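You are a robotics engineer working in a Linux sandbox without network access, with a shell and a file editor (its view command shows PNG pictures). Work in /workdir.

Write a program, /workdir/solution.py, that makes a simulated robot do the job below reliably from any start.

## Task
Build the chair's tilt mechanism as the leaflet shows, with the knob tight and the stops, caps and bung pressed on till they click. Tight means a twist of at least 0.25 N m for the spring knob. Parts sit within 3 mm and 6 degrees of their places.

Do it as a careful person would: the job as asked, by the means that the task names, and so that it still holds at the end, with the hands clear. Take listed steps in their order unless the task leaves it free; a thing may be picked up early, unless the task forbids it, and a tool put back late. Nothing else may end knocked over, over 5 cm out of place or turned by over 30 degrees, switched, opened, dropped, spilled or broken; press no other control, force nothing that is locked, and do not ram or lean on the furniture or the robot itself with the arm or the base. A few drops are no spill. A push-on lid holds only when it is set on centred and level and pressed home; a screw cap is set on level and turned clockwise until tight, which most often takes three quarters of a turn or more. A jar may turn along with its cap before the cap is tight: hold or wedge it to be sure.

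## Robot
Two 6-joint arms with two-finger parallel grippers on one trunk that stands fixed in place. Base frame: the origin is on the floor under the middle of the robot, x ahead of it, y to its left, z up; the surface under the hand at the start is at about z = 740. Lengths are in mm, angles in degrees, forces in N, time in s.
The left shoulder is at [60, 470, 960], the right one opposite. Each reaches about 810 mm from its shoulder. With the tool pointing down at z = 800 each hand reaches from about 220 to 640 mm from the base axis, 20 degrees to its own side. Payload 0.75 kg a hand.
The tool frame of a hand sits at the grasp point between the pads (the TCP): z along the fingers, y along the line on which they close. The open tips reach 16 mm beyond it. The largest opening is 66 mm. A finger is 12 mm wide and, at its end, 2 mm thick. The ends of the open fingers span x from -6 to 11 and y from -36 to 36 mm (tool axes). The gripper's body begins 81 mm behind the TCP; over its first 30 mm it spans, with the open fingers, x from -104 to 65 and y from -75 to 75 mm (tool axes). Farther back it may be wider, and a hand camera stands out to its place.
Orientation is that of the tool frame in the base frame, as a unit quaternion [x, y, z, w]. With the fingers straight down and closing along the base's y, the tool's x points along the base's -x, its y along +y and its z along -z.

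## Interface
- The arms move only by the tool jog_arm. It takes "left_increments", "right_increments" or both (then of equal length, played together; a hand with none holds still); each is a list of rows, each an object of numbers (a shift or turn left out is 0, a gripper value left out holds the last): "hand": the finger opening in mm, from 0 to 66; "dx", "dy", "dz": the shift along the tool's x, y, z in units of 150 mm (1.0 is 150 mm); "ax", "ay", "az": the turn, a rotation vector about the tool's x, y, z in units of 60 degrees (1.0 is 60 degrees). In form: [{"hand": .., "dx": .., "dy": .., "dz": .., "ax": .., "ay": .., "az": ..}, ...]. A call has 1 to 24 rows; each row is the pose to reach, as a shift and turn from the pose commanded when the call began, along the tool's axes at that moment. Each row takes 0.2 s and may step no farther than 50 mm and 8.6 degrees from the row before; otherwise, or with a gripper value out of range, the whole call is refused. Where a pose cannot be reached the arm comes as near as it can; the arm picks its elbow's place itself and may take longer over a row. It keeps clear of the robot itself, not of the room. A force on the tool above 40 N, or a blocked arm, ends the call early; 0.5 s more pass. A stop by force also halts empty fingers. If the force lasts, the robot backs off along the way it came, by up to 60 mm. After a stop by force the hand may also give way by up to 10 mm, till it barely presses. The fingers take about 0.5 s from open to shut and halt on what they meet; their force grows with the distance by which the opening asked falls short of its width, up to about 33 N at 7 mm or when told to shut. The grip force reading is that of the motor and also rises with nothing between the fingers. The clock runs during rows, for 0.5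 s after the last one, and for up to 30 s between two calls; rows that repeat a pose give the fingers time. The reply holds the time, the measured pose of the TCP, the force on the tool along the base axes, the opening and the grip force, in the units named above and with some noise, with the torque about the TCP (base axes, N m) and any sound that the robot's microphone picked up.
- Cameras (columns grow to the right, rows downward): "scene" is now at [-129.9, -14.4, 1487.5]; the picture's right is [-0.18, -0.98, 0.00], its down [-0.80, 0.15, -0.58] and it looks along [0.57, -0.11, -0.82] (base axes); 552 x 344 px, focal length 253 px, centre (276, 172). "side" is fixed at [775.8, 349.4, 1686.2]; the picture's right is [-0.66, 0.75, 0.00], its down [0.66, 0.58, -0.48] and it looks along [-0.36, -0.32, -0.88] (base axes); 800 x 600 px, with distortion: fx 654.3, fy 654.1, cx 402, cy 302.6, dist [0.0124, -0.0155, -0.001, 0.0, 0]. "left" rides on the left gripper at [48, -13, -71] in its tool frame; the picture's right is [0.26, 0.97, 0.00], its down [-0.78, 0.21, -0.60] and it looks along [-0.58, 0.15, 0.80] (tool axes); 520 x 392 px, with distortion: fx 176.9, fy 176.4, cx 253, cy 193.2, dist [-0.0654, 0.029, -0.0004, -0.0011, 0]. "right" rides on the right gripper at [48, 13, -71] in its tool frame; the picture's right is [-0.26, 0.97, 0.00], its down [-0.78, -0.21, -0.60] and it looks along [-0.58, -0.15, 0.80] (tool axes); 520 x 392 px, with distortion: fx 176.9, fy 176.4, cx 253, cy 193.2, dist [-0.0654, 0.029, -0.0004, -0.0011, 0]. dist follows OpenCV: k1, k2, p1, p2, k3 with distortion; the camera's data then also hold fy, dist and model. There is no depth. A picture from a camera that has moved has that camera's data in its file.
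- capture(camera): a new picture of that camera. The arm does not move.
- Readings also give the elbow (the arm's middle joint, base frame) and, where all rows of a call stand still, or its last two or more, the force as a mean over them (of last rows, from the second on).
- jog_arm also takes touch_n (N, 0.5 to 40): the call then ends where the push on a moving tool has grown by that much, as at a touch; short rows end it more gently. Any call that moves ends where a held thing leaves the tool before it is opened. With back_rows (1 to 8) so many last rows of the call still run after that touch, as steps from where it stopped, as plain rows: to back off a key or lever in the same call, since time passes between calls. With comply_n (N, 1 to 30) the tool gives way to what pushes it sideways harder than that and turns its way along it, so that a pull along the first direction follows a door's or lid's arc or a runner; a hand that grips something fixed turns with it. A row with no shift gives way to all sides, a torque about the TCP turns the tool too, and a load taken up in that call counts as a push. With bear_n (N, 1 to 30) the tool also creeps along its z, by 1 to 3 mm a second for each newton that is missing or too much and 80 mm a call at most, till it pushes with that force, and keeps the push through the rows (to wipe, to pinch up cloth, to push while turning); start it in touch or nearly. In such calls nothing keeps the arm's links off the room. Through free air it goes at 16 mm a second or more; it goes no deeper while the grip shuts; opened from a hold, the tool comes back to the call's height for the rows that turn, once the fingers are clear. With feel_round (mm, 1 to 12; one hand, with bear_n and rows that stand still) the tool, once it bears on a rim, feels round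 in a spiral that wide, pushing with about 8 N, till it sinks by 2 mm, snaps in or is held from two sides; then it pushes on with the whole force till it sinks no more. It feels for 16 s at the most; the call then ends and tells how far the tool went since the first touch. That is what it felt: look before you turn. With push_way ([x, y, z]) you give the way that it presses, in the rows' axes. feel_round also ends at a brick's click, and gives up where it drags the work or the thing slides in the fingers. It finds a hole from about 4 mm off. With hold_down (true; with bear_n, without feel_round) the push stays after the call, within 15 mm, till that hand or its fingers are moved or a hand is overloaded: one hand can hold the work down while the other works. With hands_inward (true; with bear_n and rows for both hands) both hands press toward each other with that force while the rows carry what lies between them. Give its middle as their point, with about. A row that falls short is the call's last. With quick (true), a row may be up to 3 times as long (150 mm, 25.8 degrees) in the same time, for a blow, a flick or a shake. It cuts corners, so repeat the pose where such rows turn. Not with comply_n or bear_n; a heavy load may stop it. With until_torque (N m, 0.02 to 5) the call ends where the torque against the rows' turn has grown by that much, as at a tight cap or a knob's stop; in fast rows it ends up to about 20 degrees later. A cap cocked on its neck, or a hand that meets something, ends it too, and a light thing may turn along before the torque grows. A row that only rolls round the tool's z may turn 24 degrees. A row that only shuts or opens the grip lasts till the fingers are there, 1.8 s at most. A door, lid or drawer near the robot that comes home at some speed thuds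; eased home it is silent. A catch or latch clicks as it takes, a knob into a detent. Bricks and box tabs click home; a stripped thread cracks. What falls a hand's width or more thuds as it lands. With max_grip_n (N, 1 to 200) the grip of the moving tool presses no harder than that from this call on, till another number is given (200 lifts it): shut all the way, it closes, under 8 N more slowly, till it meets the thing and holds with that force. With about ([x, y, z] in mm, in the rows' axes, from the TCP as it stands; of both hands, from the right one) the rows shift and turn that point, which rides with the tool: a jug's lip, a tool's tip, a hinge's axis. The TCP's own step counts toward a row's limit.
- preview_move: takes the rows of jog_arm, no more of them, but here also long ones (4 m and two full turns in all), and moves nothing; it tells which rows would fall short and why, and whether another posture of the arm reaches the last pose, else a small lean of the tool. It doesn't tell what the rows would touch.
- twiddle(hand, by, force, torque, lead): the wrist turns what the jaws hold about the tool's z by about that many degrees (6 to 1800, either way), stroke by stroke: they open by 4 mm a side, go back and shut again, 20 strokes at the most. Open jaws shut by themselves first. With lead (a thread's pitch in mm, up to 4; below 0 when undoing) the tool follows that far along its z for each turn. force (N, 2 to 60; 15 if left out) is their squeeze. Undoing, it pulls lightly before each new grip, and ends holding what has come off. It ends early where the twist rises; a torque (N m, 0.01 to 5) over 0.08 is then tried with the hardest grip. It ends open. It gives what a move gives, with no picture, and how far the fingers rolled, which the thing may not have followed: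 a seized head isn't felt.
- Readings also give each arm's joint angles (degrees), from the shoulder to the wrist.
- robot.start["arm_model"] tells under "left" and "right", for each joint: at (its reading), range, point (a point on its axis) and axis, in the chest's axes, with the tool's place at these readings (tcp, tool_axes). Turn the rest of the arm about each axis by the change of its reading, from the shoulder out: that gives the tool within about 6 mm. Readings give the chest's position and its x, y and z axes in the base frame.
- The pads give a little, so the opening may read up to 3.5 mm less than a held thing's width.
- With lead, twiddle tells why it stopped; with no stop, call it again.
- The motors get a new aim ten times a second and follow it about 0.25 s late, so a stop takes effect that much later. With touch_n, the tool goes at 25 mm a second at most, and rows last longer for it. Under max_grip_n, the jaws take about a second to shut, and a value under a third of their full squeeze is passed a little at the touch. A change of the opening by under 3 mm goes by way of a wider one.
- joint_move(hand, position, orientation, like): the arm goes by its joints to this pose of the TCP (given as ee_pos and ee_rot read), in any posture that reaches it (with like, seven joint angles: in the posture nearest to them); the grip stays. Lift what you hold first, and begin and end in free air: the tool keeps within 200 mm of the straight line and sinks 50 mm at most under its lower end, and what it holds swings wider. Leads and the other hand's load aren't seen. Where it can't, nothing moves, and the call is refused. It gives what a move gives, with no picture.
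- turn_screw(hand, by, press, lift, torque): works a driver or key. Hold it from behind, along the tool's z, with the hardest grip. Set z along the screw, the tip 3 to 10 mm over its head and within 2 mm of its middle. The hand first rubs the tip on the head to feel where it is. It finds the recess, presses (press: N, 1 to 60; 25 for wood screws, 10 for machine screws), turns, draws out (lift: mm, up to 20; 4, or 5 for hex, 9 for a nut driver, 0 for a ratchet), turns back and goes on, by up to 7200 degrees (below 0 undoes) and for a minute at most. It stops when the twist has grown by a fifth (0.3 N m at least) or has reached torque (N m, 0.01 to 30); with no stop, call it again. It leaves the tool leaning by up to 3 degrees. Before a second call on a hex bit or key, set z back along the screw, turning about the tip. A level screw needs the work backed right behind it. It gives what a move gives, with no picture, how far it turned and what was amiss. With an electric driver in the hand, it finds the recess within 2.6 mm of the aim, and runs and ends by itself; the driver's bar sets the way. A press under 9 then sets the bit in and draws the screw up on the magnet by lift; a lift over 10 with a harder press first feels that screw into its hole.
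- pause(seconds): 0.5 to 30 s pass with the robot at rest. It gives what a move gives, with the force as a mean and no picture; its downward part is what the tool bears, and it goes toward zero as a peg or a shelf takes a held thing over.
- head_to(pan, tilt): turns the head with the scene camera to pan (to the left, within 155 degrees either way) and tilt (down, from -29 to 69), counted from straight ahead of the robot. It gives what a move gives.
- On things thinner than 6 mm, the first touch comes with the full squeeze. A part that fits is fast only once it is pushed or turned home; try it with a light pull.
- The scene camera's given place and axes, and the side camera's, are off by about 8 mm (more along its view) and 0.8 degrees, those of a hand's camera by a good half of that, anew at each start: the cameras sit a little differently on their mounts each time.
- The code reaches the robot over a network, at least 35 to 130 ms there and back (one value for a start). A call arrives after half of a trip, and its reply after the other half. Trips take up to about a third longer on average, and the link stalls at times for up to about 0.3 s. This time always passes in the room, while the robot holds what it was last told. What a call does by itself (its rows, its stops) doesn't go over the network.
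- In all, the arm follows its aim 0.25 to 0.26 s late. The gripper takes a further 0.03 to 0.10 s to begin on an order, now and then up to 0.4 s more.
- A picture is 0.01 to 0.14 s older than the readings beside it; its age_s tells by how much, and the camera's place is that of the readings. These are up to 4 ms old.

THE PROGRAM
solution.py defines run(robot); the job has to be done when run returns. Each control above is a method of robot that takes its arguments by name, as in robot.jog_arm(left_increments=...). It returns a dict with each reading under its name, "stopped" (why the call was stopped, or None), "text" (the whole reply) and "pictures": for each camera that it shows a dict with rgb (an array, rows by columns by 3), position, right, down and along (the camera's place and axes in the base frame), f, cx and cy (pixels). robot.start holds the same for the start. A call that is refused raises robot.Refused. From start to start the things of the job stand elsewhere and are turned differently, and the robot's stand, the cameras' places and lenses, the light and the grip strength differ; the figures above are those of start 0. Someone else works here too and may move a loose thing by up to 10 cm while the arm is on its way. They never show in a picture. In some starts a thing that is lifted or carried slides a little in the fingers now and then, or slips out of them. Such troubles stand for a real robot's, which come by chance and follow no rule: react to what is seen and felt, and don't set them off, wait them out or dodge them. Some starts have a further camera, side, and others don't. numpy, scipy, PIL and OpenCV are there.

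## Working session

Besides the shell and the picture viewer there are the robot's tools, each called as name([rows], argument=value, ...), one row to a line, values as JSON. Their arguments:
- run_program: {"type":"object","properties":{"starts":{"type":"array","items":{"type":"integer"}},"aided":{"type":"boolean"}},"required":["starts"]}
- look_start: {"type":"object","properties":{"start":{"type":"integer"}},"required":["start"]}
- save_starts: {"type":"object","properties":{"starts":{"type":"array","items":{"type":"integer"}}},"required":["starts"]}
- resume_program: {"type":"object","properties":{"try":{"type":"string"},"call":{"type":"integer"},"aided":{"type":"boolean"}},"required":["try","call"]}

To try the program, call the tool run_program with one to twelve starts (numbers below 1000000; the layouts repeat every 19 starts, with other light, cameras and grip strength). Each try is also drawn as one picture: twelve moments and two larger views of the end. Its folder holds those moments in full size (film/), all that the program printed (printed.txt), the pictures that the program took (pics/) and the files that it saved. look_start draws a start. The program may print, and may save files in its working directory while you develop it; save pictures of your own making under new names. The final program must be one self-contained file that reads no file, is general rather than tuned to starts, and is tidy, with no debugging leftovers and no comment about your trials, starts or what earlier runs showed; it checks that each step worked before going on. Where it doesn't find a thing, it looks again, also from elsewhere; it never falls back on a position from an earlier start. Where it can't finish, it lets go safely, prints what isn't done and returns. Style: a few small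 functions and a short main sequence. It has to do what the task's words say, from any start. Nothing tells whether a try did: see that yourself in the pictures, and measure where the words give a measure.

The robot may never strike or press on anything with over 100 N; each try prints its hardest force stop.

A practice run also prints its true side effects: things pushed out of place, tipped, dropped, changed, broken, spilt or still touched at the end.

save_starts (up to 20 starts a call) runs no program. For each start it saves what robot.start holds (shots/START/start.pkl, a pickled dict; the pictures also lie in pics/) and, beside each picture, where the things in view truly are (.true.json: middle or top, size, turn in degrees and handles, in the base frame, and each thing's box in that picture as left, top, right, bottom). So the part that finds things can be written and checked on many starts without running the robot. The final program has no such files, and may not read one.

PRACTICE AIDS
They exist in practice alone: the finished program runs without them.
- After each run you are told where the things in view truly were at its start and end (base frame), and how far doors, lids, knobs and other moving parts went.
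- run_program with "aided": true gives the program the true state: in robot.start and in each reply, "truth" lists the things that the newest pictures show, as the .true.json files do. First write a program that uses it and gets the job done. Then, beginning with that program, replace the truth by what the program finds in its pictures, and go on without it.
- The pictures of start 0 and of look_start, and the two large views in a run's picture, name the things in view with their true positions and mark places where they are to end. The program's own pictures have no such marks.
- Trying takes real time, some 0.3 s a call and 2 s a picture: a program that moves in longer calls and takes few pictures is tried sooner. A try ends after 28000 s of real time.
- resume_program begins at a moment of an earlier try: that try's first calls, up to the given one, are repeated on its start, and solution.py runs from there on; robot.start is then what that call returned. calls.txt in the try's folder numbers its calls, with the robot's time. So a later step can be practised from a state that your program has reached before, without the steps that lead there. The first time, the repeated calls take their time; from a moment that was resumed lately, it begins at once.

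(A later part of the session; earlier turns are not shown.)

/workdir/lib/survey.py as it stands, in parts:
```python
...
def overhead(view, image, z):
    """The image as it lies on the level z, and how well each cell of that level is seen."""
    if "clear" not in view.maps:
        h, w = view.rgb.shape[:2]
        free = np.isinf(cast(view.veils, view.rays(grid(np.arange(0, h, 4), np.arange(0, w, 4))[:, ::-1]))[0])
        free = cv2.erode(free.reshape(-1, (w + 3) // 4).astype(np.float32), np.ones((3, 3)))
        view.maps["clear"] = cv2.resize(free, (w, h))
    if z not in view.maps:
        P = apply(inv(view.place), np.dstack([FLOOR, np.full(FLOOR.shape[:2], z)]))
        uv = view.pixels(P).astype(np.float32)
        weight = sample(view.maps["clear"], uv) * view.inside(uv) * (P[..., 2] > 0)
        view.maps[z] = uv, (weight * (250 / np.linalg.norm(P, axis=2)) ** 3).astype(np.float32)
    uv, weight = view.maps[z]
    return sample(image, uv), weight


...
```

run_program(starts=[0,1,2,3,4,5,6,7,8,9], aided=true)

```text
start 0: the program ran to its end; ended at 81 s after 45 calls; force stops 0; side effects: none; picture: runs/039_start0/film.png
truly, at the start (base frame, mm): cheek plate middle [520.0, -39.0, 786.0], turned 151.0 degrees; socket rocker middle [615.0, 270.0, 785.0], turned 0.0 degrees; pivot bush middle [445.0, 248.0, 776.0], turned 90.0 degrees; pivot bush middle [414.0, -308.0, 776.0], turned 88.0 degrees; pivot pin middle [337.0, -375.0, 776.0], turned -25.0 degrees; paddle lever middle [370.0, 270.0, 776.0], turned -52.0 degrees; spring seat middle [489.0, -307.0, 766.0], turned -92.0 degrees; tension spring middle [324.0, -524.0, 755.0], turned -177.0 degrees; thrust washer middle [485.0, -449.0, 764.0], turned -92.0 degrees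; tilt stop middle [496.0, 266.0, 758.0], turned 14.0 degrees; tilt stop middle [424.0, 177.0, 758.0], turned -50.0 degrees; tilt stop middle [530.0, 132.0, 746.0], turned -143.0 degrees; pin cap middle [445.0, 331.0, 776.0], turned 8.0 degrees; lever cap middle [411.0, -394.0, 776.0], turned 61.0 degrees; spring knob middle [570.0, -261.0, 764.0], turned 2.0 degrees; socket bung middle [435.0, -251.0, 752.0], turned -88.0 degrees
truly, at the end (base frame, mm): cheek plate middle [520.0, -39.0, 786.0], turned 151.0 degrees; socket rocker middle [615.0, 270.0, 785.0], turned 0.0 degrees; pivot bush middle [445.0, 248.0, 776.0], turned 90.0 degrees; pivot bush middle [414.0, -308.0, 776.0], turned 88.0 degrees; pivot pin middle [337.0, -375.0, 776.0], turned -25.0 degrees; paddle lever middle [370.0, 270.0, 776.0], turned -52.0 degrees; spring seat middle [489.0, -307.0, 766.0], turned -92.0 degrees; tension spring middle [324.0, -524.0, 755.0], turned -177.0 degrees; thrust washer middle [485.0, -449.0, 764.0], turned -92.0 degrees; tilt stop middle [496.0, 266.0, 758.0], turned 14.0 degrees; tilt stop middle [424.0, 177.0, 758.0], turned -50.0 degrees; tilt stop middle [530.0, 132.0, 746.0], turned -143.0 degrees; pin cap middle [445.0, 331.0, 776.0], turned 8.0 degrees; lever cap middle [411.0, -394.0, 776.0], turned 61.0 degrees; spring knob middle [570.0, -261.0, 764.0], turned 2.0 degrees; socket bung middle [435.0, -251.0, 752.0], turned -88.0 degrees

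start 1: the program ran to its end; ended at 86 s after 50 calls; force stops 0; side effects: none; picture: runs/039_start1/film.png
truly, at the start (base frame, mm): cheek plate middle [461.0, 63.0, 786.0], turned -142.0 degrees; socket rocker middle [617.0, 344.0, 785.0], turned -4.0 degrees; pivot bush middle [446.0, 333.0, 776.0], turned 86.0 degrees; pivot bush middle [430.0, -188.0, 776.0], turned 85.0 degrees; pivot pin middle [350.0, -251.0, 776.0], turned -24.0 degrees; paddle lever middle [373.0, 360.0, 776.0], turned -56.0 degrees; spring seat middle [505.0, -192.0, 766.0], turned -95.0 degrees; tension spring middle [618.0, -191.0, 774.0], turned 148.0 degrees; thrust washer middle [493.0, -333.0, 764.0], turned -95.0 degrees; tilt stop middle [620.0, 164.0, 746.0], turned 74.0 degrees; tilt stop middle [634.0, 540.0, 746.0], turned -11.0 degrees; tilt stop middle [513.0, 365.0, 758.0], turned 137.0 degrees; pin cap middle [452.0, 416.0, 776.0], turned 5.0 degrees; lever cap middle [423.0, -274.0, 776.0], turned 58.0 degrees; spring knob middle [599.0, -260.0, 768.0], turned 176.0 degrees; socket bung middle [415.0, -420.0, 752.0], turned 113.0 degrees
truly, at the end (base frame, mm): cheek plate middle [461.0, 63.0, 786.0], turned -142.0 degrees; socket rocker middle [617.0, 344.0, 785.0], turned -4.0 degrees; pivot bush middle [446.0, 333.0, 776.0], turned 86.0 degrees; pivot bush middle [430.0, -188.0, 776.0], turned 85.0 degrees; pivot pin middle [350.0, -251.0, 776.0], turned -24.0 degrees; paddle lever middle [373.0, 360.0, 776.0], turned -56.0 degrees; spring seat middle [505.0, -192.0, 766.0], turned -95.0 degrees; tension spring middle [618.0, -191.0, 774.0], turned 148.0 degrees; thrust washer middle [493.0, -333.0, 764.0], turned -95.0 degrees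; tilt stop middle [620.0, 164.0, 746.0], turned 74.0 degrees; tilt stop middle [634.0, 540.0, 746.0], turned -11.0 degrees; tilt stop middle [513.0, 365.0, 758.0], turned 137.0 degrees; pin cap middle [452.0, 416.0, 776.0], turned 5.0 degrees; lever cap middle [423.0, -274.0, 776.0], turned 58.0 degrees; spring knob middle [599.0, -260.0, 768.0], turned 176.0 degrees; socket bung middle [415.0, -420.0, 752.0], turned 113.0 degrees

start 2: the program ran to its end; ended at 83 s after 48 calls; force stops 0; side effects: none; picture: runs/039_start2/film.png
truly, at the start (base frame, mm): cheek plate middle [433.0, -100.0, 786.0], turned -81.0 degrees; socket rocker middle [565.0, 220.0, 785.0], turned 0.0 degrees; pivot bush middle [395.0, 198.0, 776.0], turned 90.0 degrees; pivot bush middle [395.0, -363.0, 776.0], turned 90.0 degrees; pivot pin middle [320.0, -433.0, 776.0], turned -26.0 degrees; paddle lever middle [320.0, 220.0, 776.0], turned -52.0 degrees; spring seat middle [470.0, -360.0, 766.0], turned -90.0 degrees; tension spring middle [552.0, -525.0, 774.0], turned -176.0 degrees; thrust washer middle [470.0, -502.0, 764.0], turned -90.0 degrees; tilt stop middle [432.0, 386.0, 746.0], turned -178.0 degrees; tilt stop middle [589.0, -75.0, 746.0], turned -127.0 degrees; tilt stop middle [632.0, 177.0, 746.0], turned -106.0 degrees; pin cap middle [395.0, 281.0, 776.0], turned 8.0 degrees; lever cap middle [395.0, -449.0, 776.0], turned 64.0 degrees; spring knob middle [563.0, -409.0, 768.0], turned 111.0 degrees; socket bung middle [315.0, -310.0, 752.0], turned -77.0 degrees
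truly, at the end (base frame, mm): cheek plate middle [433.0, -100.0, 786.0], turned -81.0 degrees; socket rocker middle [565.0, 220.0, 785.0], turned 0.0 degrees; pivot bush middle [395.0, 198.0, 776.0], turned 90.0 degrees; pivot bush middle [395.0, -363.0, 776.0], turned 90.0 degrees; pivot pin middle [320.0, -433.0, 776.0], turned -26.0 degrees; paddle lever middle [320.0, 220.0, 776.0], turned -52.0 degrees; spring seat middle [470.0, -360.0, 766.0], turned -90.0 degrees; tension spring middle [552.0, -525.0, 774.0], turned -176.0 degrees; thrust washer middle [470.0, -502.0, 764.0], turned -90.0 degrees; tilt stop middle [432.0, 386.0, 746.0], turned -178.0 degrees; tilt stop middle [589.0, -75.0, 746.0], turned -127.0 degrees; tilt stop middle [632.0, 177.0, 746.0], turned -106.0 degrees; pin cap middle [395.0, 281.0, 776.0], turned 8.0 degrees; lever cap middle [395.0, -449.0, 776.0], turned 64.0 degrees; spring knob middle [563.0, -409.0, 768.0], turned 111.0 degrees; socket bung middle [315.0, -310.0, 752.0], turned -77.0 degrees

start 3: the program ran to its end; ended at 92 s after 51 calls; force stops 0; side effects: none; picture: runs/039_start3/film.png
truly, at the start (base frame, mm): cheek plate middle [442.0, 25.0, 786.0], turned -61.0 degrees; socket rocker middle [547.0, 388.0, 785.0], turned 3.0 degrees; pivot bush middle [378.0, 358.0, 776.0], turned 93.0 degrees; pivot bush middle [398.0, -211.0, 776.0], turned 91.0 degrees; pivot pin middle [324.0, -281.0, 776.0], turned -22.0 degrees; paddle lever middle [302.0, 376.0, 776.0], turned -49.0 degrees; spring seat middle [473.0, -207.0, 766.0], turned -89.0 degrees; tension spring middle [571.0, -412.0, 762.0], turned -60.0 degrees; thrust washer middle [474.0, -349.0, 764.0], turned -89.0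 degrees; tilt stop middle [427.0, 348.0, 758.0], turned -82.0 degrees; tilt stop middle [518.0, 199.0, 746.0], turned -58.0 degrees; tilt stop middle [474.0, 180.0, 746.0], turned -1.0 degrees; pin cap middle [374.0, 441.0, 776.0], turned 11.0 degrees; lever cap middle [399.0, -297.0, 776.0], turned 63.0 degrees; spring knob middle [438.0, -146.0, 762.0], turned -86.0 degrees; socket bung middle [582.0, -196.0, 764.0], turned 45.0 degrees
truly, at the end (base frame, mm): cheek plate middle [442.0, 25.0, 786.0], turned -61.0 degrees; socket rocker middle [547.0, 388.0, 785.0], turned 3.0 degrees; pivot bush middle [378.0, 358.0, 776.0], turned 93.0 degrees; pivot bush middle [398.0, -211.0, 776.0], turned 91.0 degrees; pivot pin middle [324.0, -281.0, 776.0], turned -22.0 degrees; paddle lever middle [302.0, 376.0, 776.0], turned -49.0 degrees; spring seat middle [473.0, -207.0, 766.0], turned -89.0 degrees; tension spring middle [571.0, -412.0, 762.0], turned -60.0 degrees; thrust washer middle [474.0, -349.0, 764.0], turned -89.0 degrees; tilt stop middle [427.0, 348.0, 758.0], turned -82.0 degrees; tilt stop middle [518.0, 199.0, 746.0], turned -58.0 degrees; tilt stop middle [474.0, 180.0, 746.0], turned -1.0 degrees; pin cap middle [374.0, 441.0, 776.0], turned 11.0 degrees; lever cap middle [399.0, -297.0, 776.0], turned 63.0 degrees; spring knob middle [438.0, -146.0, 762.0], turned -86.0 degrees; socket bung middle [582.0, -196.0, 764.0], turned 45.0 degrees

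start 4: the program ran to its end; ended at 87 s after 46 calls; force stops 0; side effects: none; picture: runs/039_start4/film.png
truly, at the start (base frame, mm): cheek plate middle [362.0, -168.0, 786.0], turned 84.0 degrees; socket rocker middle [517.0, 269.0, 785.0], turned -3.0 degrees; pivot bush middle [346.0, 258.0, 776.0], turned 86.0 degrees; pivot bush middle [345.0, -313.0, 776.0], turned 90.0 degrees; pivot pin middle [270.0, -383.0, 776.0], turned -26.0 degrees; paddle lever middle [272.0, 284.0, 776.0], turned -55.0 degrees; spring seat middle [420.0, -310.0, 766.0], turned -90.0 degrees; tension spring middle [538.0, -204.0, 762.0], turned -95.0 degrees; thrust washer middle [420.0, -452.0, 764.0], turned -90.0 degrees; tilt stop middle [436.0, 120.0, 746.0], turned -118.0 degrees; tilt stop middle [479.0, 425.0, 749.0], turned 105.0 degrees; tilt stop middle [466.0, 28.0, 746.0], turned -127.0 degrees; pin cap middle [351.0, 341.0, 776.0], turned 5.0 degrees; lever cap middle [345.0, -399.0, 776.0], turned 64.0 degrees; spring knob middle [523.0, -465.0, 768.0], turned -132.0 degrees; socket bung middle [531.0, -285.0, 764.0], turned 122.0 degrees
truly, at the end (base frame, mm): cheek plate middle [362.0, -168.0, 786.0], turned 84.0 degrees; socket rocker middle [517.0, 269.0, 785.0], turned -3.0 degrees; pivot bush middle [346.0, 258.0, 776.0], turned 86.0 degrees; pivot bush middle [345.0, -313.0, 776.0], turned 90.0 degrees; pivot pin middle [270.0, -383.0, 776.0], turned -26.0 degrees; paddle lever middle [272.0, 284.0, 776.0], turned -55.0 degrees; spring seat middle [420.0, -310.0, 766.0], turned -90.0 degrees; tension spring middle [538.0, -204.0, 762.0], turned -95.0 degrees; thrust washer middle [420.0, -452.0, 764.0], turned -90.0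 degrees; tilt stop middle [436.0, 120.0, 746.0], turned -118.0 degrees; tilt stop middle [479.0, 425.0, 749.0], turned 105.0 degrees; tilt stop middle [466.0, 28.0, 746.0], turned -127.0 degrees; pin cap middle [351.0, 341.0, 776.0], turned 5.0 degrees; lever cap middle [345.0, -399.0, 776.0], turned 64.0 degrees; spring knob middle [523.0, -465.0, 768.0], turned -132.0 degrees; socket bung middle [531.0, -285.0, 764.0], turned 122.0 degrees

start 5: the program ran to its end; ended at 83 s after 46 calls; force stops 0; side effects: none; picture: runs/039_start5/film.png
truly, at the start (base frame, mm): cheek plate middle [415.0, -112.0, 786.0], turned -86.0 degrees; socket rocker middle [536.0, 319.0, 785.0], turned 3.0 degrees; pivot bush middle [367.0, 287.0, 776.0], turned 93.0 degrees; pivot bush middle [395.0, -263.0, 776.0], turned 90.0 degrees; pivot pin middle [320.0, -333.0, 776.0], turned -25.0 degrees; paddle lever middle [291.0, 305.0, 776.0], turned -49.0 degrees; spring seat middle [470.0, -260.0, 766.0], turned -90.0 degrees; tension spring middle [591.0, -208.0, 762.0], turned -7.0 degrees; thrust washer middle [470.0, -402.0, 764.0], turned -90.0 degrees; tilt stop middle [410.0, 510.0, 746.0], turned -140.0 degrees; tilt stop middle [400.0, 234.0, 758.0], turned -132.0 degrees; tilt stop middle [521.0, 100.0, 746.0], turned 112.0 degrees; pin cap middle [363.0, 370.0, 776.0], turned 12.0 degrees; lever cap middle [395.0, -349.0, 776.0], turned 63.0 degrees; spring knob middle [633.0, -354.0, 756.0], turned -12.0 degrees; socket bung middle [423.0, -490.0, 752.0], turned -147.0 degrees
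truly, at the end (base frame, mm): cheek plate middle [415.0, -112.0, 786.0], turned -86.0 degrees; socket rocker middle [536.0, 319.0, 785.0], turned 3.0 degrees; pivot bush middle [367.0, 287.0, 776.0], turned 93.0 degrees; pivot bush middle [395.0, -263.0, 776.0], turned 90.0 degrees; pivot pin middle [320.0, -333.0, 776.0], turned -25.0 degrees; paddle lever middle [291.0, 305.0, 776.0], turned -49.0 degrees; spring seat middle [470.0, -260.0, 766.0], turned -90.0 degrees; tension spring middle [591.0, -208.0, 762.0], turned -7.0 degrees; thrust washer middle [470.0, -402.0, 764.0], turned -90.0 degrees; tilt stop middle [410.0, 510.0, 746.0], turned -140.0 degrees; tilt stop middle [400.0, 234.0, 758.0], turned -132.0 degrees; tilt stop middle [521.0, 100.0, 746.0], turned 112.0 degrees; pin cap middle [363.0, 370.0, 776.0], turned 12.0 degrees; lever cap middle [395.0, -349.0, 776.0], turned 63.0 degrees; spring knob middle [633.0, -354.0, 756.0], turned -12.0 degrees; socket bung middle [423.0, -490.0, 752.0], turned -147.0 degrees

start 6: the program ran to its end; ended at 88 s after 51 calls; force stops 0; side effects: none; picture: runs/039_start6/film.png
truly, at the start (base frame, mm): cheek plate middle [389.0, -43.0, 786.0], turned -179.0 degrees; socket rocker middle [565.0, 383.0, 785.0], turned 11.0 degrees; pivot bush middle [403.0, 329.0, 776.0], turned 101.0 degrees; pivot bush middle [395.0, -263.0, 776.0], turned 90.0 degrees; pivot pin middle [320.0, -333.0, 776.0], turned -25.0 degrees; paddle lever middle [325.0, 336.0, 776.0], turned -41.0 degrees; spring seat middle [470.0, -260.0, 766.0], turned -90.0 degrees; tension spring middle [618.0, -351.0, 762.0], turned 25.0 degrees; thrust washer middle [470.0, -402.0, 764.0], turned -90.0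 degrees; tilt stop middle [503.0, 115.0, 746.0], turned 114.0 degrees; tilt stop middle [568.0, 118.0, 746.0], turned -68.0 degrees; tilt stop middle [591.0, 31.0, 746.0], turned -103.0 degrees; pin cap middle [387.0, 410.0, 776.0], turned 19.0 degrees; lever cap middle [395.0, -349.0, 776.0], turned 63.0 degrees; spring knob middle [413.0, -465.0, 756.0], turned 23.0 degrees; socket bung middle [568.0, -454.0, 752.0], turned 65.0 degrees
truly, at the end (base frame, mm): cheek plate middle [389.0, -43.0, 786.0], turned -179.0 degrees; socket rocker middle [565.0, 383.0, 785.0], turned 11.0 degrees; pivot bush middle [403.0, 329.0, 776.0], turned 101.0 degrees; pivot bush middle [395.0, -263.0, 776.0], turned 90.0 degrees; pivot pin middle [320.0, -333.0, 776.0], turned -25.0 degrees; paddle lever middle [325.0, 336.0, 776.0], turned -41.0 degrees; spring seat middle [470.0, -260.0, 766.0], turned -90.0 degrees; tension spring middle [618.0, -351.0, 762.0], turned 25.0 degrees; thrust washer middle [470.0, -402.0, 764.0], turned -90.0 degrees; tilt stop middle [503.0, 115.0, 746.0], turned 114.0 degrees; tilt stop middle [568.0, 118.0, 746.0], turned -68.0 degrees; tilt stop middle [591.0, 31.0, 746.0], turned -103.0 degrees; pin cap middle [387.0, 410.0, 776.0], turned 19.0 degrees; lever cap middle [395.0, -349.0, 776.0], turned 63.0 degrees; spring knob middle [413.0, -465.0, 756.0], turned 23.0 degrees; socket bung middle [568.0, -454.0, 752.0], turned 65.0 degrees

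start 7: the program ran to its end; ended at 83 s after 48 calls; force stops 0; side effects: none; picture: runs/039_start7/film.png
truly, at the start (base frame, mm): cheek plate middle [420.0, -124.0, 786.0], turned -97.0 degrees; socket rocker middle [595.0, 330.0, 785.0], turned -14.0 degrees; pivot bush middle [425.0, 350.0, 776.0], turned 76.0 degrees; pivot bush middle [395.0, -263.0, 776.0], turned 90.0 degrees; pivot pin middle [320.0, -333.0, 776.0], turned -25.0 degrees; paddle lever middle [357.0, 390.0, 776.0], turned -66.0 degrees; spring seat middle [470.0, -260.0, 766.0], turned -90.0 degrees; tension spring middle [574.0, -145.0, 762.0], turned -77.0 degrees; thrust washer middle [470.0, -402.0, 764.0], turned -90.0 degrees; tilt stop middle [457.0, 126.0, 746.0], turned -165.0 degrees; tilt stop middle [554.0, 160.0, 746.0], turned -78.0 degrees; tilt stop middle [271.0, 191.0, 746.0], turned -156.0 degrees; pin cap middle [445.0, 431.0, 776.0], turned -6.0 degrees; lever cap middle [395.0, -349.0, 776.0], turned 63.0 degrees; spring knob middle [486.0, -464.0, 756.0], turned -162.0 degrees; socket bung middle [412.0, -449.0, 752.0], turned 49.0 degrees
truly, at the end (base frame, mm): cheek plate middle [420.0, -124.0, 786.0], turned -97.0 degrees; socket rocker middle [595.0, 330.0, 785.0], turned -14.0 degrees; pivot bush middle [425.0, 350.0, 776.0], turned 76.0 degrees; pivot bush middle [395.0, -263.0, 776.0], turned 90.0 degrees; pivot pin middle [320.0, -333.0, 776.0], turned -25.0 degrees; paddle lever middle [357.0, 390.0, 776.0], turned -66.0 degrees; spring seat middle [470.0, -260.0, 766.0], turned -90.0 degrees; tension spring middle [574.0, -145.0, 762.0], turned -77.0 degrees; thrust washer middle [470.0, -402.0, 764.0], turned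 -90.0 degrees; tilt stop middle [457.0, 126.0, 746.0], turned -165.0 degrees; tilt stop middle [554.0, 160.0, 746.0], turned -78.0 degrees; tilt stop middle [271.0, 191.0, 746.0], turned -156.0 degrees; pin cap middle [445.0, 431.0, 776.0], turned -6.0 degrees; lever cap middle [395.0, -349.0, 776.0], turned 63.0 degrees; spring knob middle [486.0, -464.0, 756.0], turned -162.0 degrees; socket bung middle [412.0, -449.0, 752.0], turned 49.0 degrees

start 8: the program ran to its end; ended at 88 s after 50 calls; force stops 0; side effects: none; picture: runs/039_start8/film.png
truly, at the start (base frame, mm): cheek plate middle [425.0, 63.0, 786.0], turned -178.0 degrees; socket rocker middle [589.0, 337.0, 785.0], turned -1.0 degrees; pivot bush middle [419.0, 317.0, 776.0], turned 89.0 degrees; pivot bush middle [441.0, -257.0, 776.0], turned 87.0 degrees; pivot pin middle [363.0, -323.0, 776.0], turned -27.0 degrees; paddle lever middle [344.0, 340.0, 776.0], turned -53.0 degrees; spring seat middle [516.0, -258.0, 766.0], turned -93.0 degrees; tension spring middle [356.0, -175.0, 762.0], turned -73.0 degrees; thrust washer middle [509.0, -400.0, 764.0], turned -93.0 degrees; tilt stop middle [678.0, 364.0, 746.0], turned 54.0 degrees; tilt stop middle [673.0, 243.0, 746.0], turned 64.0 degrees; tilt stop middle [390.0, 363.0, 758.0], turned 11.0 degrees; pin cap middle [420.0, 400.0, 776.0], turned 8.0 degrees; lever cap middle [437.0, -343.0, 776.0], turned 60.0 degrees; spring knob middle [439.0, -130.0, 756.0], turned 49.0 degrees; socket bung middle [620.0, -232.0, 764.0], turned 129.0 degrees
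truly, at the end (base frame, mm): cheek plate middle [425.0, 63.0, 786.0], turned -178.0 degrees; socket rocker middle [589.0, 337.0, 785.0], turned -1.0 degrees; pivot bush middle [419.0, 317.0, 776.0], turned 89.0 degrees; pivot bush middle [441.0, -257.0, 776.0], turned 87.0 degrees; pivot pin middle [363.0, -323.0, 776.0], turned -27.0 degrees; paddle lever middle [344.0, 340.0, 776.0], turned -53.0 degrees; spring seat middle [516.0, -258.0, 766.0], turned -93.0 degrees; tension spring middle [356.0, -175.0, 762.0], turned -73.0 degrees; thrust washer middle [509.0, -400.0, 764.0], turned -93.0 degrees; tilt stop middle [678.0, 364.0, 746.0], turned 54.0 degrees; tilt stop middle [673.0, 243.0, 746.0], turned 64.0 degrees; tilt stop middle [390.0, 363.0, 758.0], turned 11.0 degrees; pin cap middle [420.0, 400.0, 776.0], turned 8.0 degrees; lever cap middle [437.0, -343.0, 776.0], turned 60.0 degrees; spring knob middle [439.0, -130.0, 756.0], turned 49.0 degrees; socket bung middle [620.0, -232.0, 764.0], turned 129.0 degrees

start 9: the program ran to its end; ended at 85 s after 47 calls; force stops 0; side effects: none; picture: runs/039_start9/film.png
truly, at the start (base frame, mm): cheek plate middle [532.0, -7.0, 786.0], turned 67.0 degrees; socket rocker middle [607.0, 258.0, 785.0], turned -5.0 degrees; pivot bush middle [435.0, 251.0, 776.0], turned 85.0 degrees; pivot bush middle [445.0, -313.0, 776.0], turned 90.0 degrees; pivot pin middle [370.0, -383.0, 776.0], turned -24.0 degrees; paddle lever middle [363.0, 280.0, 776.0], turned -57.0 degrees; spring seat middle [520.0, -310.0, 766.0], turned -90.0 degrees; tension spring middle [693.0, -394.0, 755.0], turned -88.0 degrees; thrust washer middle [520.0, -452.0, 764.0], turned -90.0 degrees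; tilt stop middle [711.0, 256.0, 746.0], turned 78.0 degrees; tilt stop middle [462.0, 215.0, 758.0], turned -91.0 degrees; tilt stop middle [341.0, -113.0, 746.0], turned -57.0 degrees; pin cap middle [443.0, 334.0, 776.0], turned 3.0 degrees; lever cap middle [445.0, -399.0, 776.0], turned 63.0 degrees; spring knob middle [404.0, -224.0, 756.0], turned 51.0 degrees; socket bung middle [613.0, -285.0, 764.0], turned 100.0 degrees
truly, at the end (base frame, mm): cheek plate middle [532.0, -7.0, 786.0], turned 67.0 degrees; socket rocker middle [607.0, 258.0, 785.0], turned -5.0 degrees; pivot bush middle [435.0, 251.0, 776.0], turned 85.0 degrees; pivot bush middle [445.0, -313.0, 776.0], turned 90.0 degrees; pivot pin middle [370.0, -383.0, 776.0], turned -24.0 degrees; paddle lever middle [363.0, 280.0, 776.0], turned -57.0 degrees; spring seat middle [520.0, -310.0, 766.0], turned -90.0 degrees; tension spring middle [693.0, -394.0, 755.0], turned -88.0 degrees; thrust washer middle [520.0, -452.0, 764.0], turned -90.0 degrees; tilt stop middle [711.0, 256.0, 746.0], turned 78.0 degrees; tilt stop middle [462.0, 215.0, 758.0], turned -91.0 degrees; tilt stop middle [341.0, -113.0, 746.0], turned -57.0 degrees; pin cap middle [443.0, 334.0, 776.0], turned 3.0 degrees; lever cap middle [445.0, -399.0, 776.0], turned 63.0 degrees; spring knob middle [404.0, -224.0, 756.0], turned 51.0 degrees; socket bung middle [613.0, -285.0, 764.0], turned 100.0 degrees
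```

```bash
cd /workdir; for d in runs/039_*; do echo $d; sed -e 's/  */ /g; s/np.float64//g; s/np.float32//g' $d/out.txt | cut -c1-260; done
```

```text
runs/039_start0
scene [547.5 -45. ] 152.0 1.3288954
left 4 mount [-0.96 -1.25 -1.79 -0.22 -0.55 -0.04] [871 963]
right 6 mount [-2.55 3.6 2.26 -0.2 0.27 0.04] [1193 1304]
stud [(7.3503), (-0.1497119)] [(241, 272), (253, 256), (313, 329), (375, 433), (258, 277), (253, 255), (279, 279), (382, 434), (260, 295), (404, 440)]
errors [0.56 0.39 0.52 0.57 0.95 0.47] [2.77 0.97 0.99 1.4 2.17 1.17] [522.03 -35.91 740. ] 151.48150637245234 [-0.12 -0.09 0.06 -1.2 0.31 4.48 -2.21 -3.56 0.8 ] [-0.9 0.09 -0.04 2.34 0.48 -3.61 2.21 3.56 1.73]
TRUE [520.0, -39.0, 786.0] 151.0
CHECKPOINT 45 surveyed
runs/039_start1
scene [472.5 55. ] 36.0 1.4189248
left 7 mount [ 4.25 2.58 -6.91 -0.26 -0.17 -0.18] [1375 1435]
right 5 mount [-0.33 -2.45 -0.61 -0.28 0.32 0.1 ] [1026 1107]
stud [(0.9793615), (8.612351)] [(241, 265), (194, 237), (294, 312), (328, 332), (400, 415), (311, 326), (402, 447), (317, 317), (254, 295), (290, 290), (319, 329), (430, 442)]
errors [0.52 0.73 0.71 1.33 0.88 0.65] [1.93 2.39 2.08 7.56 3.48 3.73] [468.45 60.98 740. ] -141.87032083128062 [-0.23 0.36 -0.39 -0.06 -1.78 0.95 -1.61 -3.31 1.65] [-0.8 0.06 -0.34 0.54 0.75 -0.98 1.61 3.31 -0.17]
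TRUE [461.0, 63.0, 786.0] -142.0
CHECKPOINT 50 surveyed
runs/039_start2
scene [420. -97.5] 100.0 1.4795889
left 5 mount [ 5.29 -2.07 -9.71 -0.28 -0.19 0.37] [1009 1124]
right 6 mount [-9.15 0.17 7.8 -0.27 0.81 0.07] [1091 1277]
stud [(0.7023529), (6.0129504)] [(271, 314), (264, 313), (210, 273), (61, 293), (386, 416), (312, 317), (225, 255), (273, 276), (376, 404), (297, 309), (369, 410)]
errors [0.52 1. 0.44 0.87 0.99 0.46] [3.01 2.46 1.13 1.87 2.56 1.26] [ 436.41 -102.56 740. ] -81.11622340739592 [ 0. 0.27 -0.14 -0.13 -1.6 0.61 -2.58 -3.05 3.42] [-0.8 0.14 -0.02 0.28 1.35 0.11 2.57 3.05 1.91]
TRUE [433.0, -100.0, 786.0] -81.0
CHECKPOINT 48 surveyed
runs/039_start3
scene [427.5 25. ] 119.99999999999999 1.4066294
left 7 mount [-4.31 3.09 -6.41 -0.71 -0.14 -0.18] [1277 1390]
right 6 mount [-3.13 0.94 5.11 -0.39 0.76 0.57] [1159 1304]
stud [(0.3645829), (7.646516)] [(101, 358), (259, 303), (235, 269), (252, 252), (388, 406), (328, 329), (390, 423), (306, 324), (212, 261), (241, 284), (401, 417), (304, 324), (404, 423)]
errors [0.63 0.49 0.4 0.67 0.8 0.32] [2.2 2.18 1.63 1.45 2.38 0.8 ] [441.28 23.61 740. ] -61.404648106753285 [-0.44 -0.03 0.08 1.09 0.06 2.31 -0.33 -1.87 0.18] [-0.56 -0.37 0.42 0.6 1.26 1.68 0.33 1.87 0.36]
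TRUE [442.0, 25.0, 786.0] -61.0
CHECKPOINT 51 surveyed
runs/039_start4
scene [ 365. -175.] 84.0 1.4191514
left 4 mount [ 3.94 3.04 -7.29 0.06 -0.26 -0.35] [859 932]
right 6 mount [-2.59 -3.91 -0.68 -0.44 0.52 -0.01] [1114 1289]
stud [(8.297296), (0.10502272)] [(285, 298), (274, 274), (434, 441), (385, 414), (321, 322), (257, 257), (237, 250), (378, 391), (301, 313), (373, 413)]
errors [0.58 0.54 0.29 0.62 0.47 0.19] [2.26 1.79 0.73 1.37 1.18 0.37] [ 361.92 -169.61 740. ] 83.52291039411922 [ 0.28 -0.18 0.31 -0.43 -1.67 1.15 -2.9 -1.89 -0.1 ] [-0.48 0.23 0.25 -0.48 1.32 -1.3 2.89 1.89 2.89]
TRUE [362.0, -168.0, 786.0] 84.0
CHECKPOINT 46 surveyed
runs/039_start5
scene [ 442.5 -127.5] 92.0 1.3956896
left 4 mount [ 2.15 2.6 5.7 -0.79 -0.14 -0.02] [888 943]
right 6 mount [ 0.71 -3.06 2.9 -0.5 0.57 0.4 ] [1164 1272]
stud [(0.6313029), (5.849936)] [(198, 232), (164, 208), (71, 315), (429, 457), (328, 352), (210, 238), (231, 235), (376, 387), (275, 279), (401, 426)]
errors [0.49 0.39 0.36 0.67 0.61 0.31] [2.18 0.78 1.12 1.41 1.52 0.57] [ 419.2 -116.49 740. ] -86.68520973885168 [-0.23 0.1 -0.29 0.84 -1.1 -0.27 -0.49 -3.12 0.48] [-0.38 0.35 -0.03 -1.47 0.13 0.78 0.49 3.12 2.1 ]
TRUE [415.0, -112.0, 786.0] -86.0
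CHECKPOINT 46 surveyed
runs/039_start6
scene [415. -47.5] 4.0 1.353262
left 6 mount [-0.53 -3.83 -3.39 -0.19 -0.53 -0.39] [1168 1279]
right 7 mount [ 6.06 4.48 -5.15 0.04 0.53 0.16] [1327 1458]
stud [(0.2511488), (9.302476)] [(227, 263), (235, 264), (272, 273), (351, 373), (262, 273), (380, 417), (274, 292), (262, 277), (292, 299), (324, 325), (406, 443), (134, 277), (410, 427)]
errors [0.69 0.35 0.46 0.69 0.98 0.4 ] [2.95 1.33 1.09 3.12 1.83 1.22] [386.88 -42. 740. ] -178.17597209776696 [-0.75 0.11 -0.43 0.34 4.17 -4.33 2.54 -1.49 1.01] [ 0.02 0.39 -0.17 0.18 -0.23 2.09 -2.54 1.49 1.86]
TRUE [389.0, -43.0, 786.0] -179.0
CHECKPOINT 51 surveyed
runs/039_start7
scene [ 430. -120.] 84.0 1.3533111
left 5 mount [ 2.01 -2.04 -2.77 -0.79 -0.33 0.03] [1030 1133]
right 6 mount [-3.32 0.41 1.71 -0.22 0.61 0.6 ] [1091 1295]
stud [(0.84621227), (5.073157)] [(129, 425), (270, 295), (174, 206), (308, 309), (414, 420), (318, 319), (225, 257), (252, 253), (136, 402), (35, 368), (372, 414)]
errors [0.41 0.6 0.22 0.84 0.42 0.35] [1.14 2.5 0.36 1.89 1.21 0.85] [ 416.74 -120.32 740. ] -97.07830070463608 [ 0.54 0.01 0.09 -3.21 1.05 -2.12 -4.53 -2. -0.84] [-0.64 0.39 -0.18 2.01 2.78 1.37 4.53 2. 3.18]
TRUE [420.0, -124.0, 786.0] -97.0
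CHECKPOINT 48 surveyed
runs/039_start8
scene [437.5 72.5] 4.0 1.3665761
left 7 mount [-7.19 1.42 7.77 -0.59 -0.46 -0.73] [1299 1441]
right 5 mount [-0.38 -2.1 0.57 -0.25 0.46 -0.12] [1016 1106]
stud [(1.202242), (3.5392337)] [(201, 240), (105, 256), (268, 271), (150, 335), (240, 320), (234, 246), (355, 377), (226, 263), (131, 308), (103, 295), (298, 304), (410, 429)]
errors [0.89 0.7 1.08 1.67 3.45 0.48] [ 2.15 2.67 6.83 4.18 20.15 1.16] [425.15 66.31 740. ] -177.42592812935152 [-0.59 -0.05 -0.14 -0.13 2.14 2.14 1.02 -2.11 -0.82] [-0.26 -0.31 -0.17 1.54 -0.36 -0.91 -1.02 2.11 -1.41]
TRUE [425.0, 63.0, 786.0] -178.0
CHECKPOINT 50 surveyed
runs/039_start9
scene [530. -7.5] 68.00000000000001 1.4532232
left 5 mount [ 4.53 -1.42 -2.87 -0.47 -0.52 -0.54] [1025 1132]
right 5 mount [-2.75 -0.42 -6.7 -0.94 0.23 -0.27] [ 976 1088]
stud [(7.1977625), (0.1926733)] [(272, 323), (291, 293), (318, 318), (342, 355), (409, 447), (256, 291), (241, 279), (298, 299), (360, 367), (383, 423)]
errors [0.68 0.77 0.64 1.08 0.56 0.59] [2.24 2.88 1.48 2.23 1.28 1.76] [534.15 -0.86 740. ] 68.50575607188361 [-1.66 0.08 -0.02 3.13 3.1 -2.85 4.42 3.5 1.97] [ 0.14 0.2 -0.71 2.28 -2.47 -2.89 -4.42 -3.5 1.24]
TRUE [532.0, -7.0, 786.0] 67.0
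CHECKPOINT 47 surveyed
```

run_program(starts=[13,14,16,17,18], aided=true)

```text
start 13: the program ran to its end; ended at 86 s after 47 calls; force stops 0; side effects: none; picture: runs/040_start13/film.png
truly, at the start (base frame, mm): cheek plate middle [516.0, -8.0, 786.0], turned 1.0 degrees; socket rocker middle [559.0, 299.0, 785.0], turned -3.0 degrees; pivot bush middle [388.0, 286.0, 776.0], turned 87.0 degrees; pivot bush middle [395.0, -263.0, 776.0], turned 90.0 degrees; pivot pin middle [320.0, -332.0, 776.0], turned -25.0 degrees; paddle lever middle [315.0, 312.0, 776.0], turned -55.0 degrees; spring seat middle [470.0, -260.0, 766.0], turned -90.0 degrees; tension spring middle [375.0, -180.0, 762.0], turned -137.0 degrees; thrust washer middle [470.0, -402.0, 764.0], turned -90.0 degrees; tilt stop middle [362.0, 333.0, 758.0], turned -64.0 degrees; tilt stop middle [330.0, 497.0, 746.0], turned -94.0 degrees; tilt stop middle [332.0, -22.0, 746.0], turned 136.0 degrees; pin cap middle [393.0, 369.0, 776.0], turned 5.0 degrees; lever cap middle [395.0, -349.0, 776.0], turned 63.0 degrees; spring knob middle [473.0, -475.0, 756.0], turned 48.0 degrees; socket bung middle [350.0, -85.0, 752.0], turned -123.0 degrees
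truly, at the end (base frame, mm): cheek plate middle [516.0, -8.0, 786.0], turned 1.0 degrees; socket rocker middle [559.0, 299.0, 785.0], turned -3.0 degrees; pivot bush middle [388.0, 286.0, 776.0], turned 87.0 degrees; pivot bush middle [395.0, -263.0, 776.0], turned 90.0 degrees; pivot pin middle [320.0, -332.0, 776.0], turned -25.0 degrees; paddle lever middle [315.0, 312.0, 776.0], turned -55.0 degrees; spring seat middle [470.0, -260.0, 766.0], turned -90.0 degrees; tension spring middle [375.0, -180.0, 762.0], turned -137.0 degrees; thrust washer middle [470.0, -402.0, 764.0], turned -90.0 degrees; tilt stop middle [362.0, 333.0, 758.0], turned -64.0 degrees; tilt stop middle [330.0, 497.0, 746.0], turned -94.0 degrees; tilt stop middle [332.0, -22.0, 746.0], turned 136.0 degrees; pin cap middle [393.0, 369.0, 776.0], turned 5.0 degrees; lever cap middle [395.0, -349.0, 776.0], turned 63.0 degrees; spring knob middle [473.0, -475.0, 756.0], turned 48.0 degrees; socket bung middle [350.0, -85.0, 752.0], turned -123.0 degrees

start 14: the program ran to its end; ended at 85 s after 45 calls; force stops 0; side effects: none; picture: runs/040_start14/film.png
truly, at the start (base frame, mm): cheek plate middle [413.0, -197.0, 786.0], turned 0.0 degrees; socket rocker middle [565.0, 220.0, 785.0], turned 0.0 degrees; pivot bush middle [395.0, 198.0, 776.0], turned 90.0 degrees; pivot bush middle [395.0, -363.0, 776.0], turned 90.0 degrees; pivot pin middle [320.0, -433.0, 776.0], turned -27.0 degrees; paddle lever middle [320.0, 221.0, 776.0], turned -51.0 degrees; spring seat middle [470.0, -360.0, 766.0], turned -90.0 degrees; tension spring middle [411.0, -530.0, 774.0], turned 111.0 degrees; thrust washer middle [470.0, -502.0, 764.0], turned -90.0 degrees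; tilt stop middle [488.0, 374.0, 749.0], turned -159.0 degrees; tilt stop middle [281.0, 76.0, 746.0], turned -154.0 degrees; tilt stop middle [433.0, 64.0, 746.0], turned 104.0 degrees; pin cap middle [395.0, 281.0, 776.0], turned 8.0 degrees; lever cap middle [395.0, -449.0, 776.0], turned 64.0 degrees; spring knob middle [572.0, -442.0, 768.0], turned 152.0 degrees; socket bung middle [592.0, -348.0, 764.0], turned 110.0 degrees
truly, at the end (base frame, mm): cheek plate middle [413.0, -197.0, 786.0], turned 0.0 degrees; socket rocker middle [565.0, 220.0, 785.0], turned 0.0 degrees; pivot bush middle [395.0, 198.0, 776.0], turned 90.0 degrees; pivot bush middle [395.0, -363.0, 776.0], turned 90.0 degrees; pivot pin middle [320.0, -433.0, 776.0], turned -27.0 degrees; paddle lever middle [320.0, 221.0, 776.0], turned -51.0 degrees; spring seat middle [470.0, -360.0, 766.0], turned -90.0 degrees; tension spring middle [411.0, -530.0, 774.0], turned 111.0 degrees; thrust washer middle [470.0, -502.0, 764.0], turned -90.0 degrees; tilt stop middle [488.0, 374.0, 749.0], turned -159.0 degrees; tilt stop middle [281.0, 76.0, 746.0], turned -154.0 degrees; tilt stop middle [433.0, 64.0, 746.0], turned 104.0 degrees; pin cap middle [395.0, 281.0, 776.0], turned 8.0 degrees; lever cap middle [395.0, -449.0, 776.0], turned 64.0 degrees; spring knob middle [572.0, -442.0, 768.0], turned 152.0 degrees; socket bung middle [592.0, -348.0, 764.0], turned 110.0 degrees

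start 16: the program ran to its end; ended at 94 s after 51 calls; force stops 0; side effects: none; picture: runs/040_start16/film.png
truly, at the start (base frame, mm): cheek plate middle [426.0, -62.0, 786.0], turned 178.0 degrees; socket rocker middle [558.0, 242.0, 785.0], turned -9.0 degrees; pivot bush middle [386.0, 246.0, 776.0], turned 81.0 degrees; pivot bush middle [381.0, -304.0, 776.0], turned 89.0 degrees; pivot pin middle [305.0, -372.0, 776.0], turned -27.0 degrees; paddle lever middle [316.0, 279.0, 776.0], turned -61.0 degrees; spring seat middle [456.0, -303.0, 766.0], turned -91.0 degrees; tension spring middle [524.0, -528.0, 762.0], turned 5.0 degrees; thrust washer middle [453.0, -445.0, 764.0], turned -91.0 degrees; tilt stop middle [292.0, 45.0, 746.0], turned -53.0 degrees; tilt stop middle [570.0, -23.0, 746.0], turned 149.0 degrees; tilt stop middle [577.0, -137.0, 746.0], turned -125.0 degrees; pin cap middle [399.0, 328.0, 776.0], turned 0.0 degrees; lever cap middle [379.0, -390.0, 776.0], turned 62.0 degrees; spring knob middle [591.0, -462.0, 766.0], turned 96.0 degrees; socket bung middle [585.0, -329.0, 764.0], turned -112.0 degrees
truly, at the end (base frame, mm): cheek plate middle [426.0, -62.0, 786.0], turned 178.0 degrees; socket rocker middle [558.0, 242.0, 785.0], turned -9.0 degrees; pivot bush middle [386.0, 246.0, 776.0], turned 81.0 degrees; pivot bush middle [381.0, -304.0, 776.0], turned 89.0 degrees; pivot pin middle [305.0, -372.0, 776.0], turned -27.0 degrees; paddle lever middle [316.0, 279.0, 776.0], turned -61.0 degrees; spring seat middle [456.0, -303.0, 766.0], turned -91.0 degrees; tension spring middle [524.0, -528.0, 762.0], turned 5.0 degrees; thrust washer middle [453.0, -445.0, 764.0], turned -91.0 degrees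; tilt stop middle [292.0, 45.0, 746.0], turned -53.0 degrees; tilt stop middle [570.0, -23.0, 746.0], turned 149.0 degrees; tilt stop middle [577.0, -137.0, 746.0], turned -125.0 degrees; pin cap middle [399.0, 328.0, 776.0], turned 0.0 degrees; lever cap middle [379.0, -390.0, 776.0], turned 62.0 degrees; spring knob middle [591.0, -462.0, 766.0], turned 96.0 degrees; socket bung middle [585.0, -329.0, 764.0], turned -112.0 degrees

start 17: the program ran to its end; ended at 91 s after 49 calls; force stops 0; side effects: none; picture: runs/040_start17/film.png
truly, at the start (base frame, mm): cheek plate middle [476.0, -82.0, 786.0], turned 90.0 degrees; socket rocker middle [565.0, 320.0, 785.0], turned 0.0 degrees; pivot bush middle [395.0, 298.0, 776.0], turned 90.0 degrees; pivot bush middle [395.0, -263.0, 776.0], turned 90.0 degrees; pivot pin middle [320.0, -333.0, 776.0], turned -25.0 degrees; paddle lever middle [320.0, 320.0, 776.0], turned -52.0 degrees; spring seat middle [470.0, -260.0, 766.0], turned -90.0 degrees; tension spring middle [440.0, -192.0, 762.0], turned -94.0 degrees; thrust washer middle [470.0, -402.0, 764.0], turned -90.0 degrees; tilt stop middle [410.0, 471.0, 746.0], turned -30.0 degrees; tilt stop middle [656.0, 347.0, 746.0], turned -67.0 degrees; tilt stop middle [596.0, 190.0, 749.0], turned 177.0 degrees; pin cap middle [395.0, 381.0, 776.0], turned 8.0 degrees; lever cap middle [395.0, -349.0, 776.0], turned 63.0 degrees; spring knob middle [657.0, -347.0, 756.0], turned -36.0 degrees; socket bung middle [388.0, -462.0, 756.0], turned -142.0 degrees
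truly, at the end (base frame, mm): cheek plate middle [476.0, -82.0, 786.0], turned 90.0 degrees; socket rocker middle [565.0, 320.0, 785.0], turned 0.0 degrees; pivot bush middle [395.0, 298.0, 776.0], turned 90.0 degrees; pivot bush middle [395.0, -263.0, 776.0], turned 90.0 degrees; pivot pin middle [320.0, -333.0, 776.0], turned -25.0 degrees; paddle lever middle [320.0, 320.0, 776.0], turned -52.0 degrees; spring seat middle [470.0, -260.0, 766.0], turned -90.0 degrees; tension spring middle [440.0, -192.0, 762.0], turned -94.0 degrees; thrust washer middle [470.0, -402.0, 764.0], turned -90.0 degrees; tilt stop middle [410.0, 471.0, 746.0], turned -30.0 degrees; tilt stop middle [656.0, 347.0, 746.0], turned -67.0 degrees; pin cap middle [395.0, 381.0, 776.0], turned 8.0 degrees; lever cap middle [395.0, -349.0, 776.0], turned 63.0 degrees; spring knob middle [657.0, -347.0, 756.0], turned -36.0 degrees; socket bung middle [388.0, -462.0, 756.0], turned -142.0 degrees; spring board middle [440.0, -330.0, 757.0], turned -90.0 degrees

start 18: the program ran to its end; ended at 86 s after 47 calls; force stops 0; side effects: none; picture: runs/040_start18/film.png
truly, at the start (base frame, mm): cheek plate middle [514.0, -40.0, 786.0], turned 171.0 degrees; socket rocker middle [565.0, 220.0, 785.0], turned 0.0 degrees; pivot bush middle [395.0, 198.0, 776.0], turned 90.0 degrees; pivot bush middle [376.0, -346.0, 776.0], turned 98.0 degrees; pivot pin middle [311.0, -425.0, 776.0], turned -16.0 degrees; paddle lever middle [320.0, 220.0, 776.0], turned -52.0 degrees; spring seat middle [450.0, -333.0, 766.0], turned -82.0 degrees; tension spring middle [533.0, -203.0, 762.0], turned 167.0 degrees; thrust washer middle [469.0, -474.0, 764.0], turned -82.0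 degrees; tilt stop middle [373.0, 34.0, 746.0], turned -152.0 degrees; tilt stop middle [419.0, 113.0, 758.0], turned -17.0 degrees; tilt stop middle [671.0, 223.0, 746.0], turned -158.0 degrees; pin cap middle [395.0, 281.0, 776.0], turned 8.0 degrees; lever cap middle [387.0, -432.0, 776.0], turned 70.0 degrees; spring knob middle [309.0, -298.0, 763.0], turned 65.0 degrees; socket bung middle [466.0, -585.0, 752.0], turned -31.0 degrees
truly, at the end (base frame, mm): cheek plate middle [514.0, -40.0, 786.0], turned 171.0 degrees; socket rocker middle [565.0, 220.0, 785.0], turned 0.0 degrees; pivot bush middle [395.0, 198.0, 776.0], turned 90.0 degrees; pivot bush middle [376.0, -346.0, 776.0], turned 98.0 degrees; pivot pin middle [311.0, -425.0, 776.0], turned -16.0 degrees; paddle lever middle [320.0, 220.0, 776.0], turned -52.0 degrees; spring seat middle [450.0, -333.0, 766.0], turned -82.0 degrees; tension spring middle [533.0, -203.0, 762.0], turned 167.0 degrees; thrust washer middle [469.0, -474.0, 764.0], turned -82.0 degrees; tilt stop middle [373.0, 34.0, 746.0], turned -152.0 degrees; tilt stop middle [419.0, 113.0, 758.0], turned -17.0 degrees; tilt stop middle [671.0, 223.0, 746.0], turned -158.0 degrees; pin cap middle [395.0, 281.0, 776.0], turned 8.0 degrees; lever cap middle [387.0, -432.0, 776.0], turned 70.0 degrees; spring knob middle [309.0, -298.0, 763.0], turned 65.0 degrees; socket bung middle [466.0, -585.0, 752.0], turned -31.0 degrees
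```

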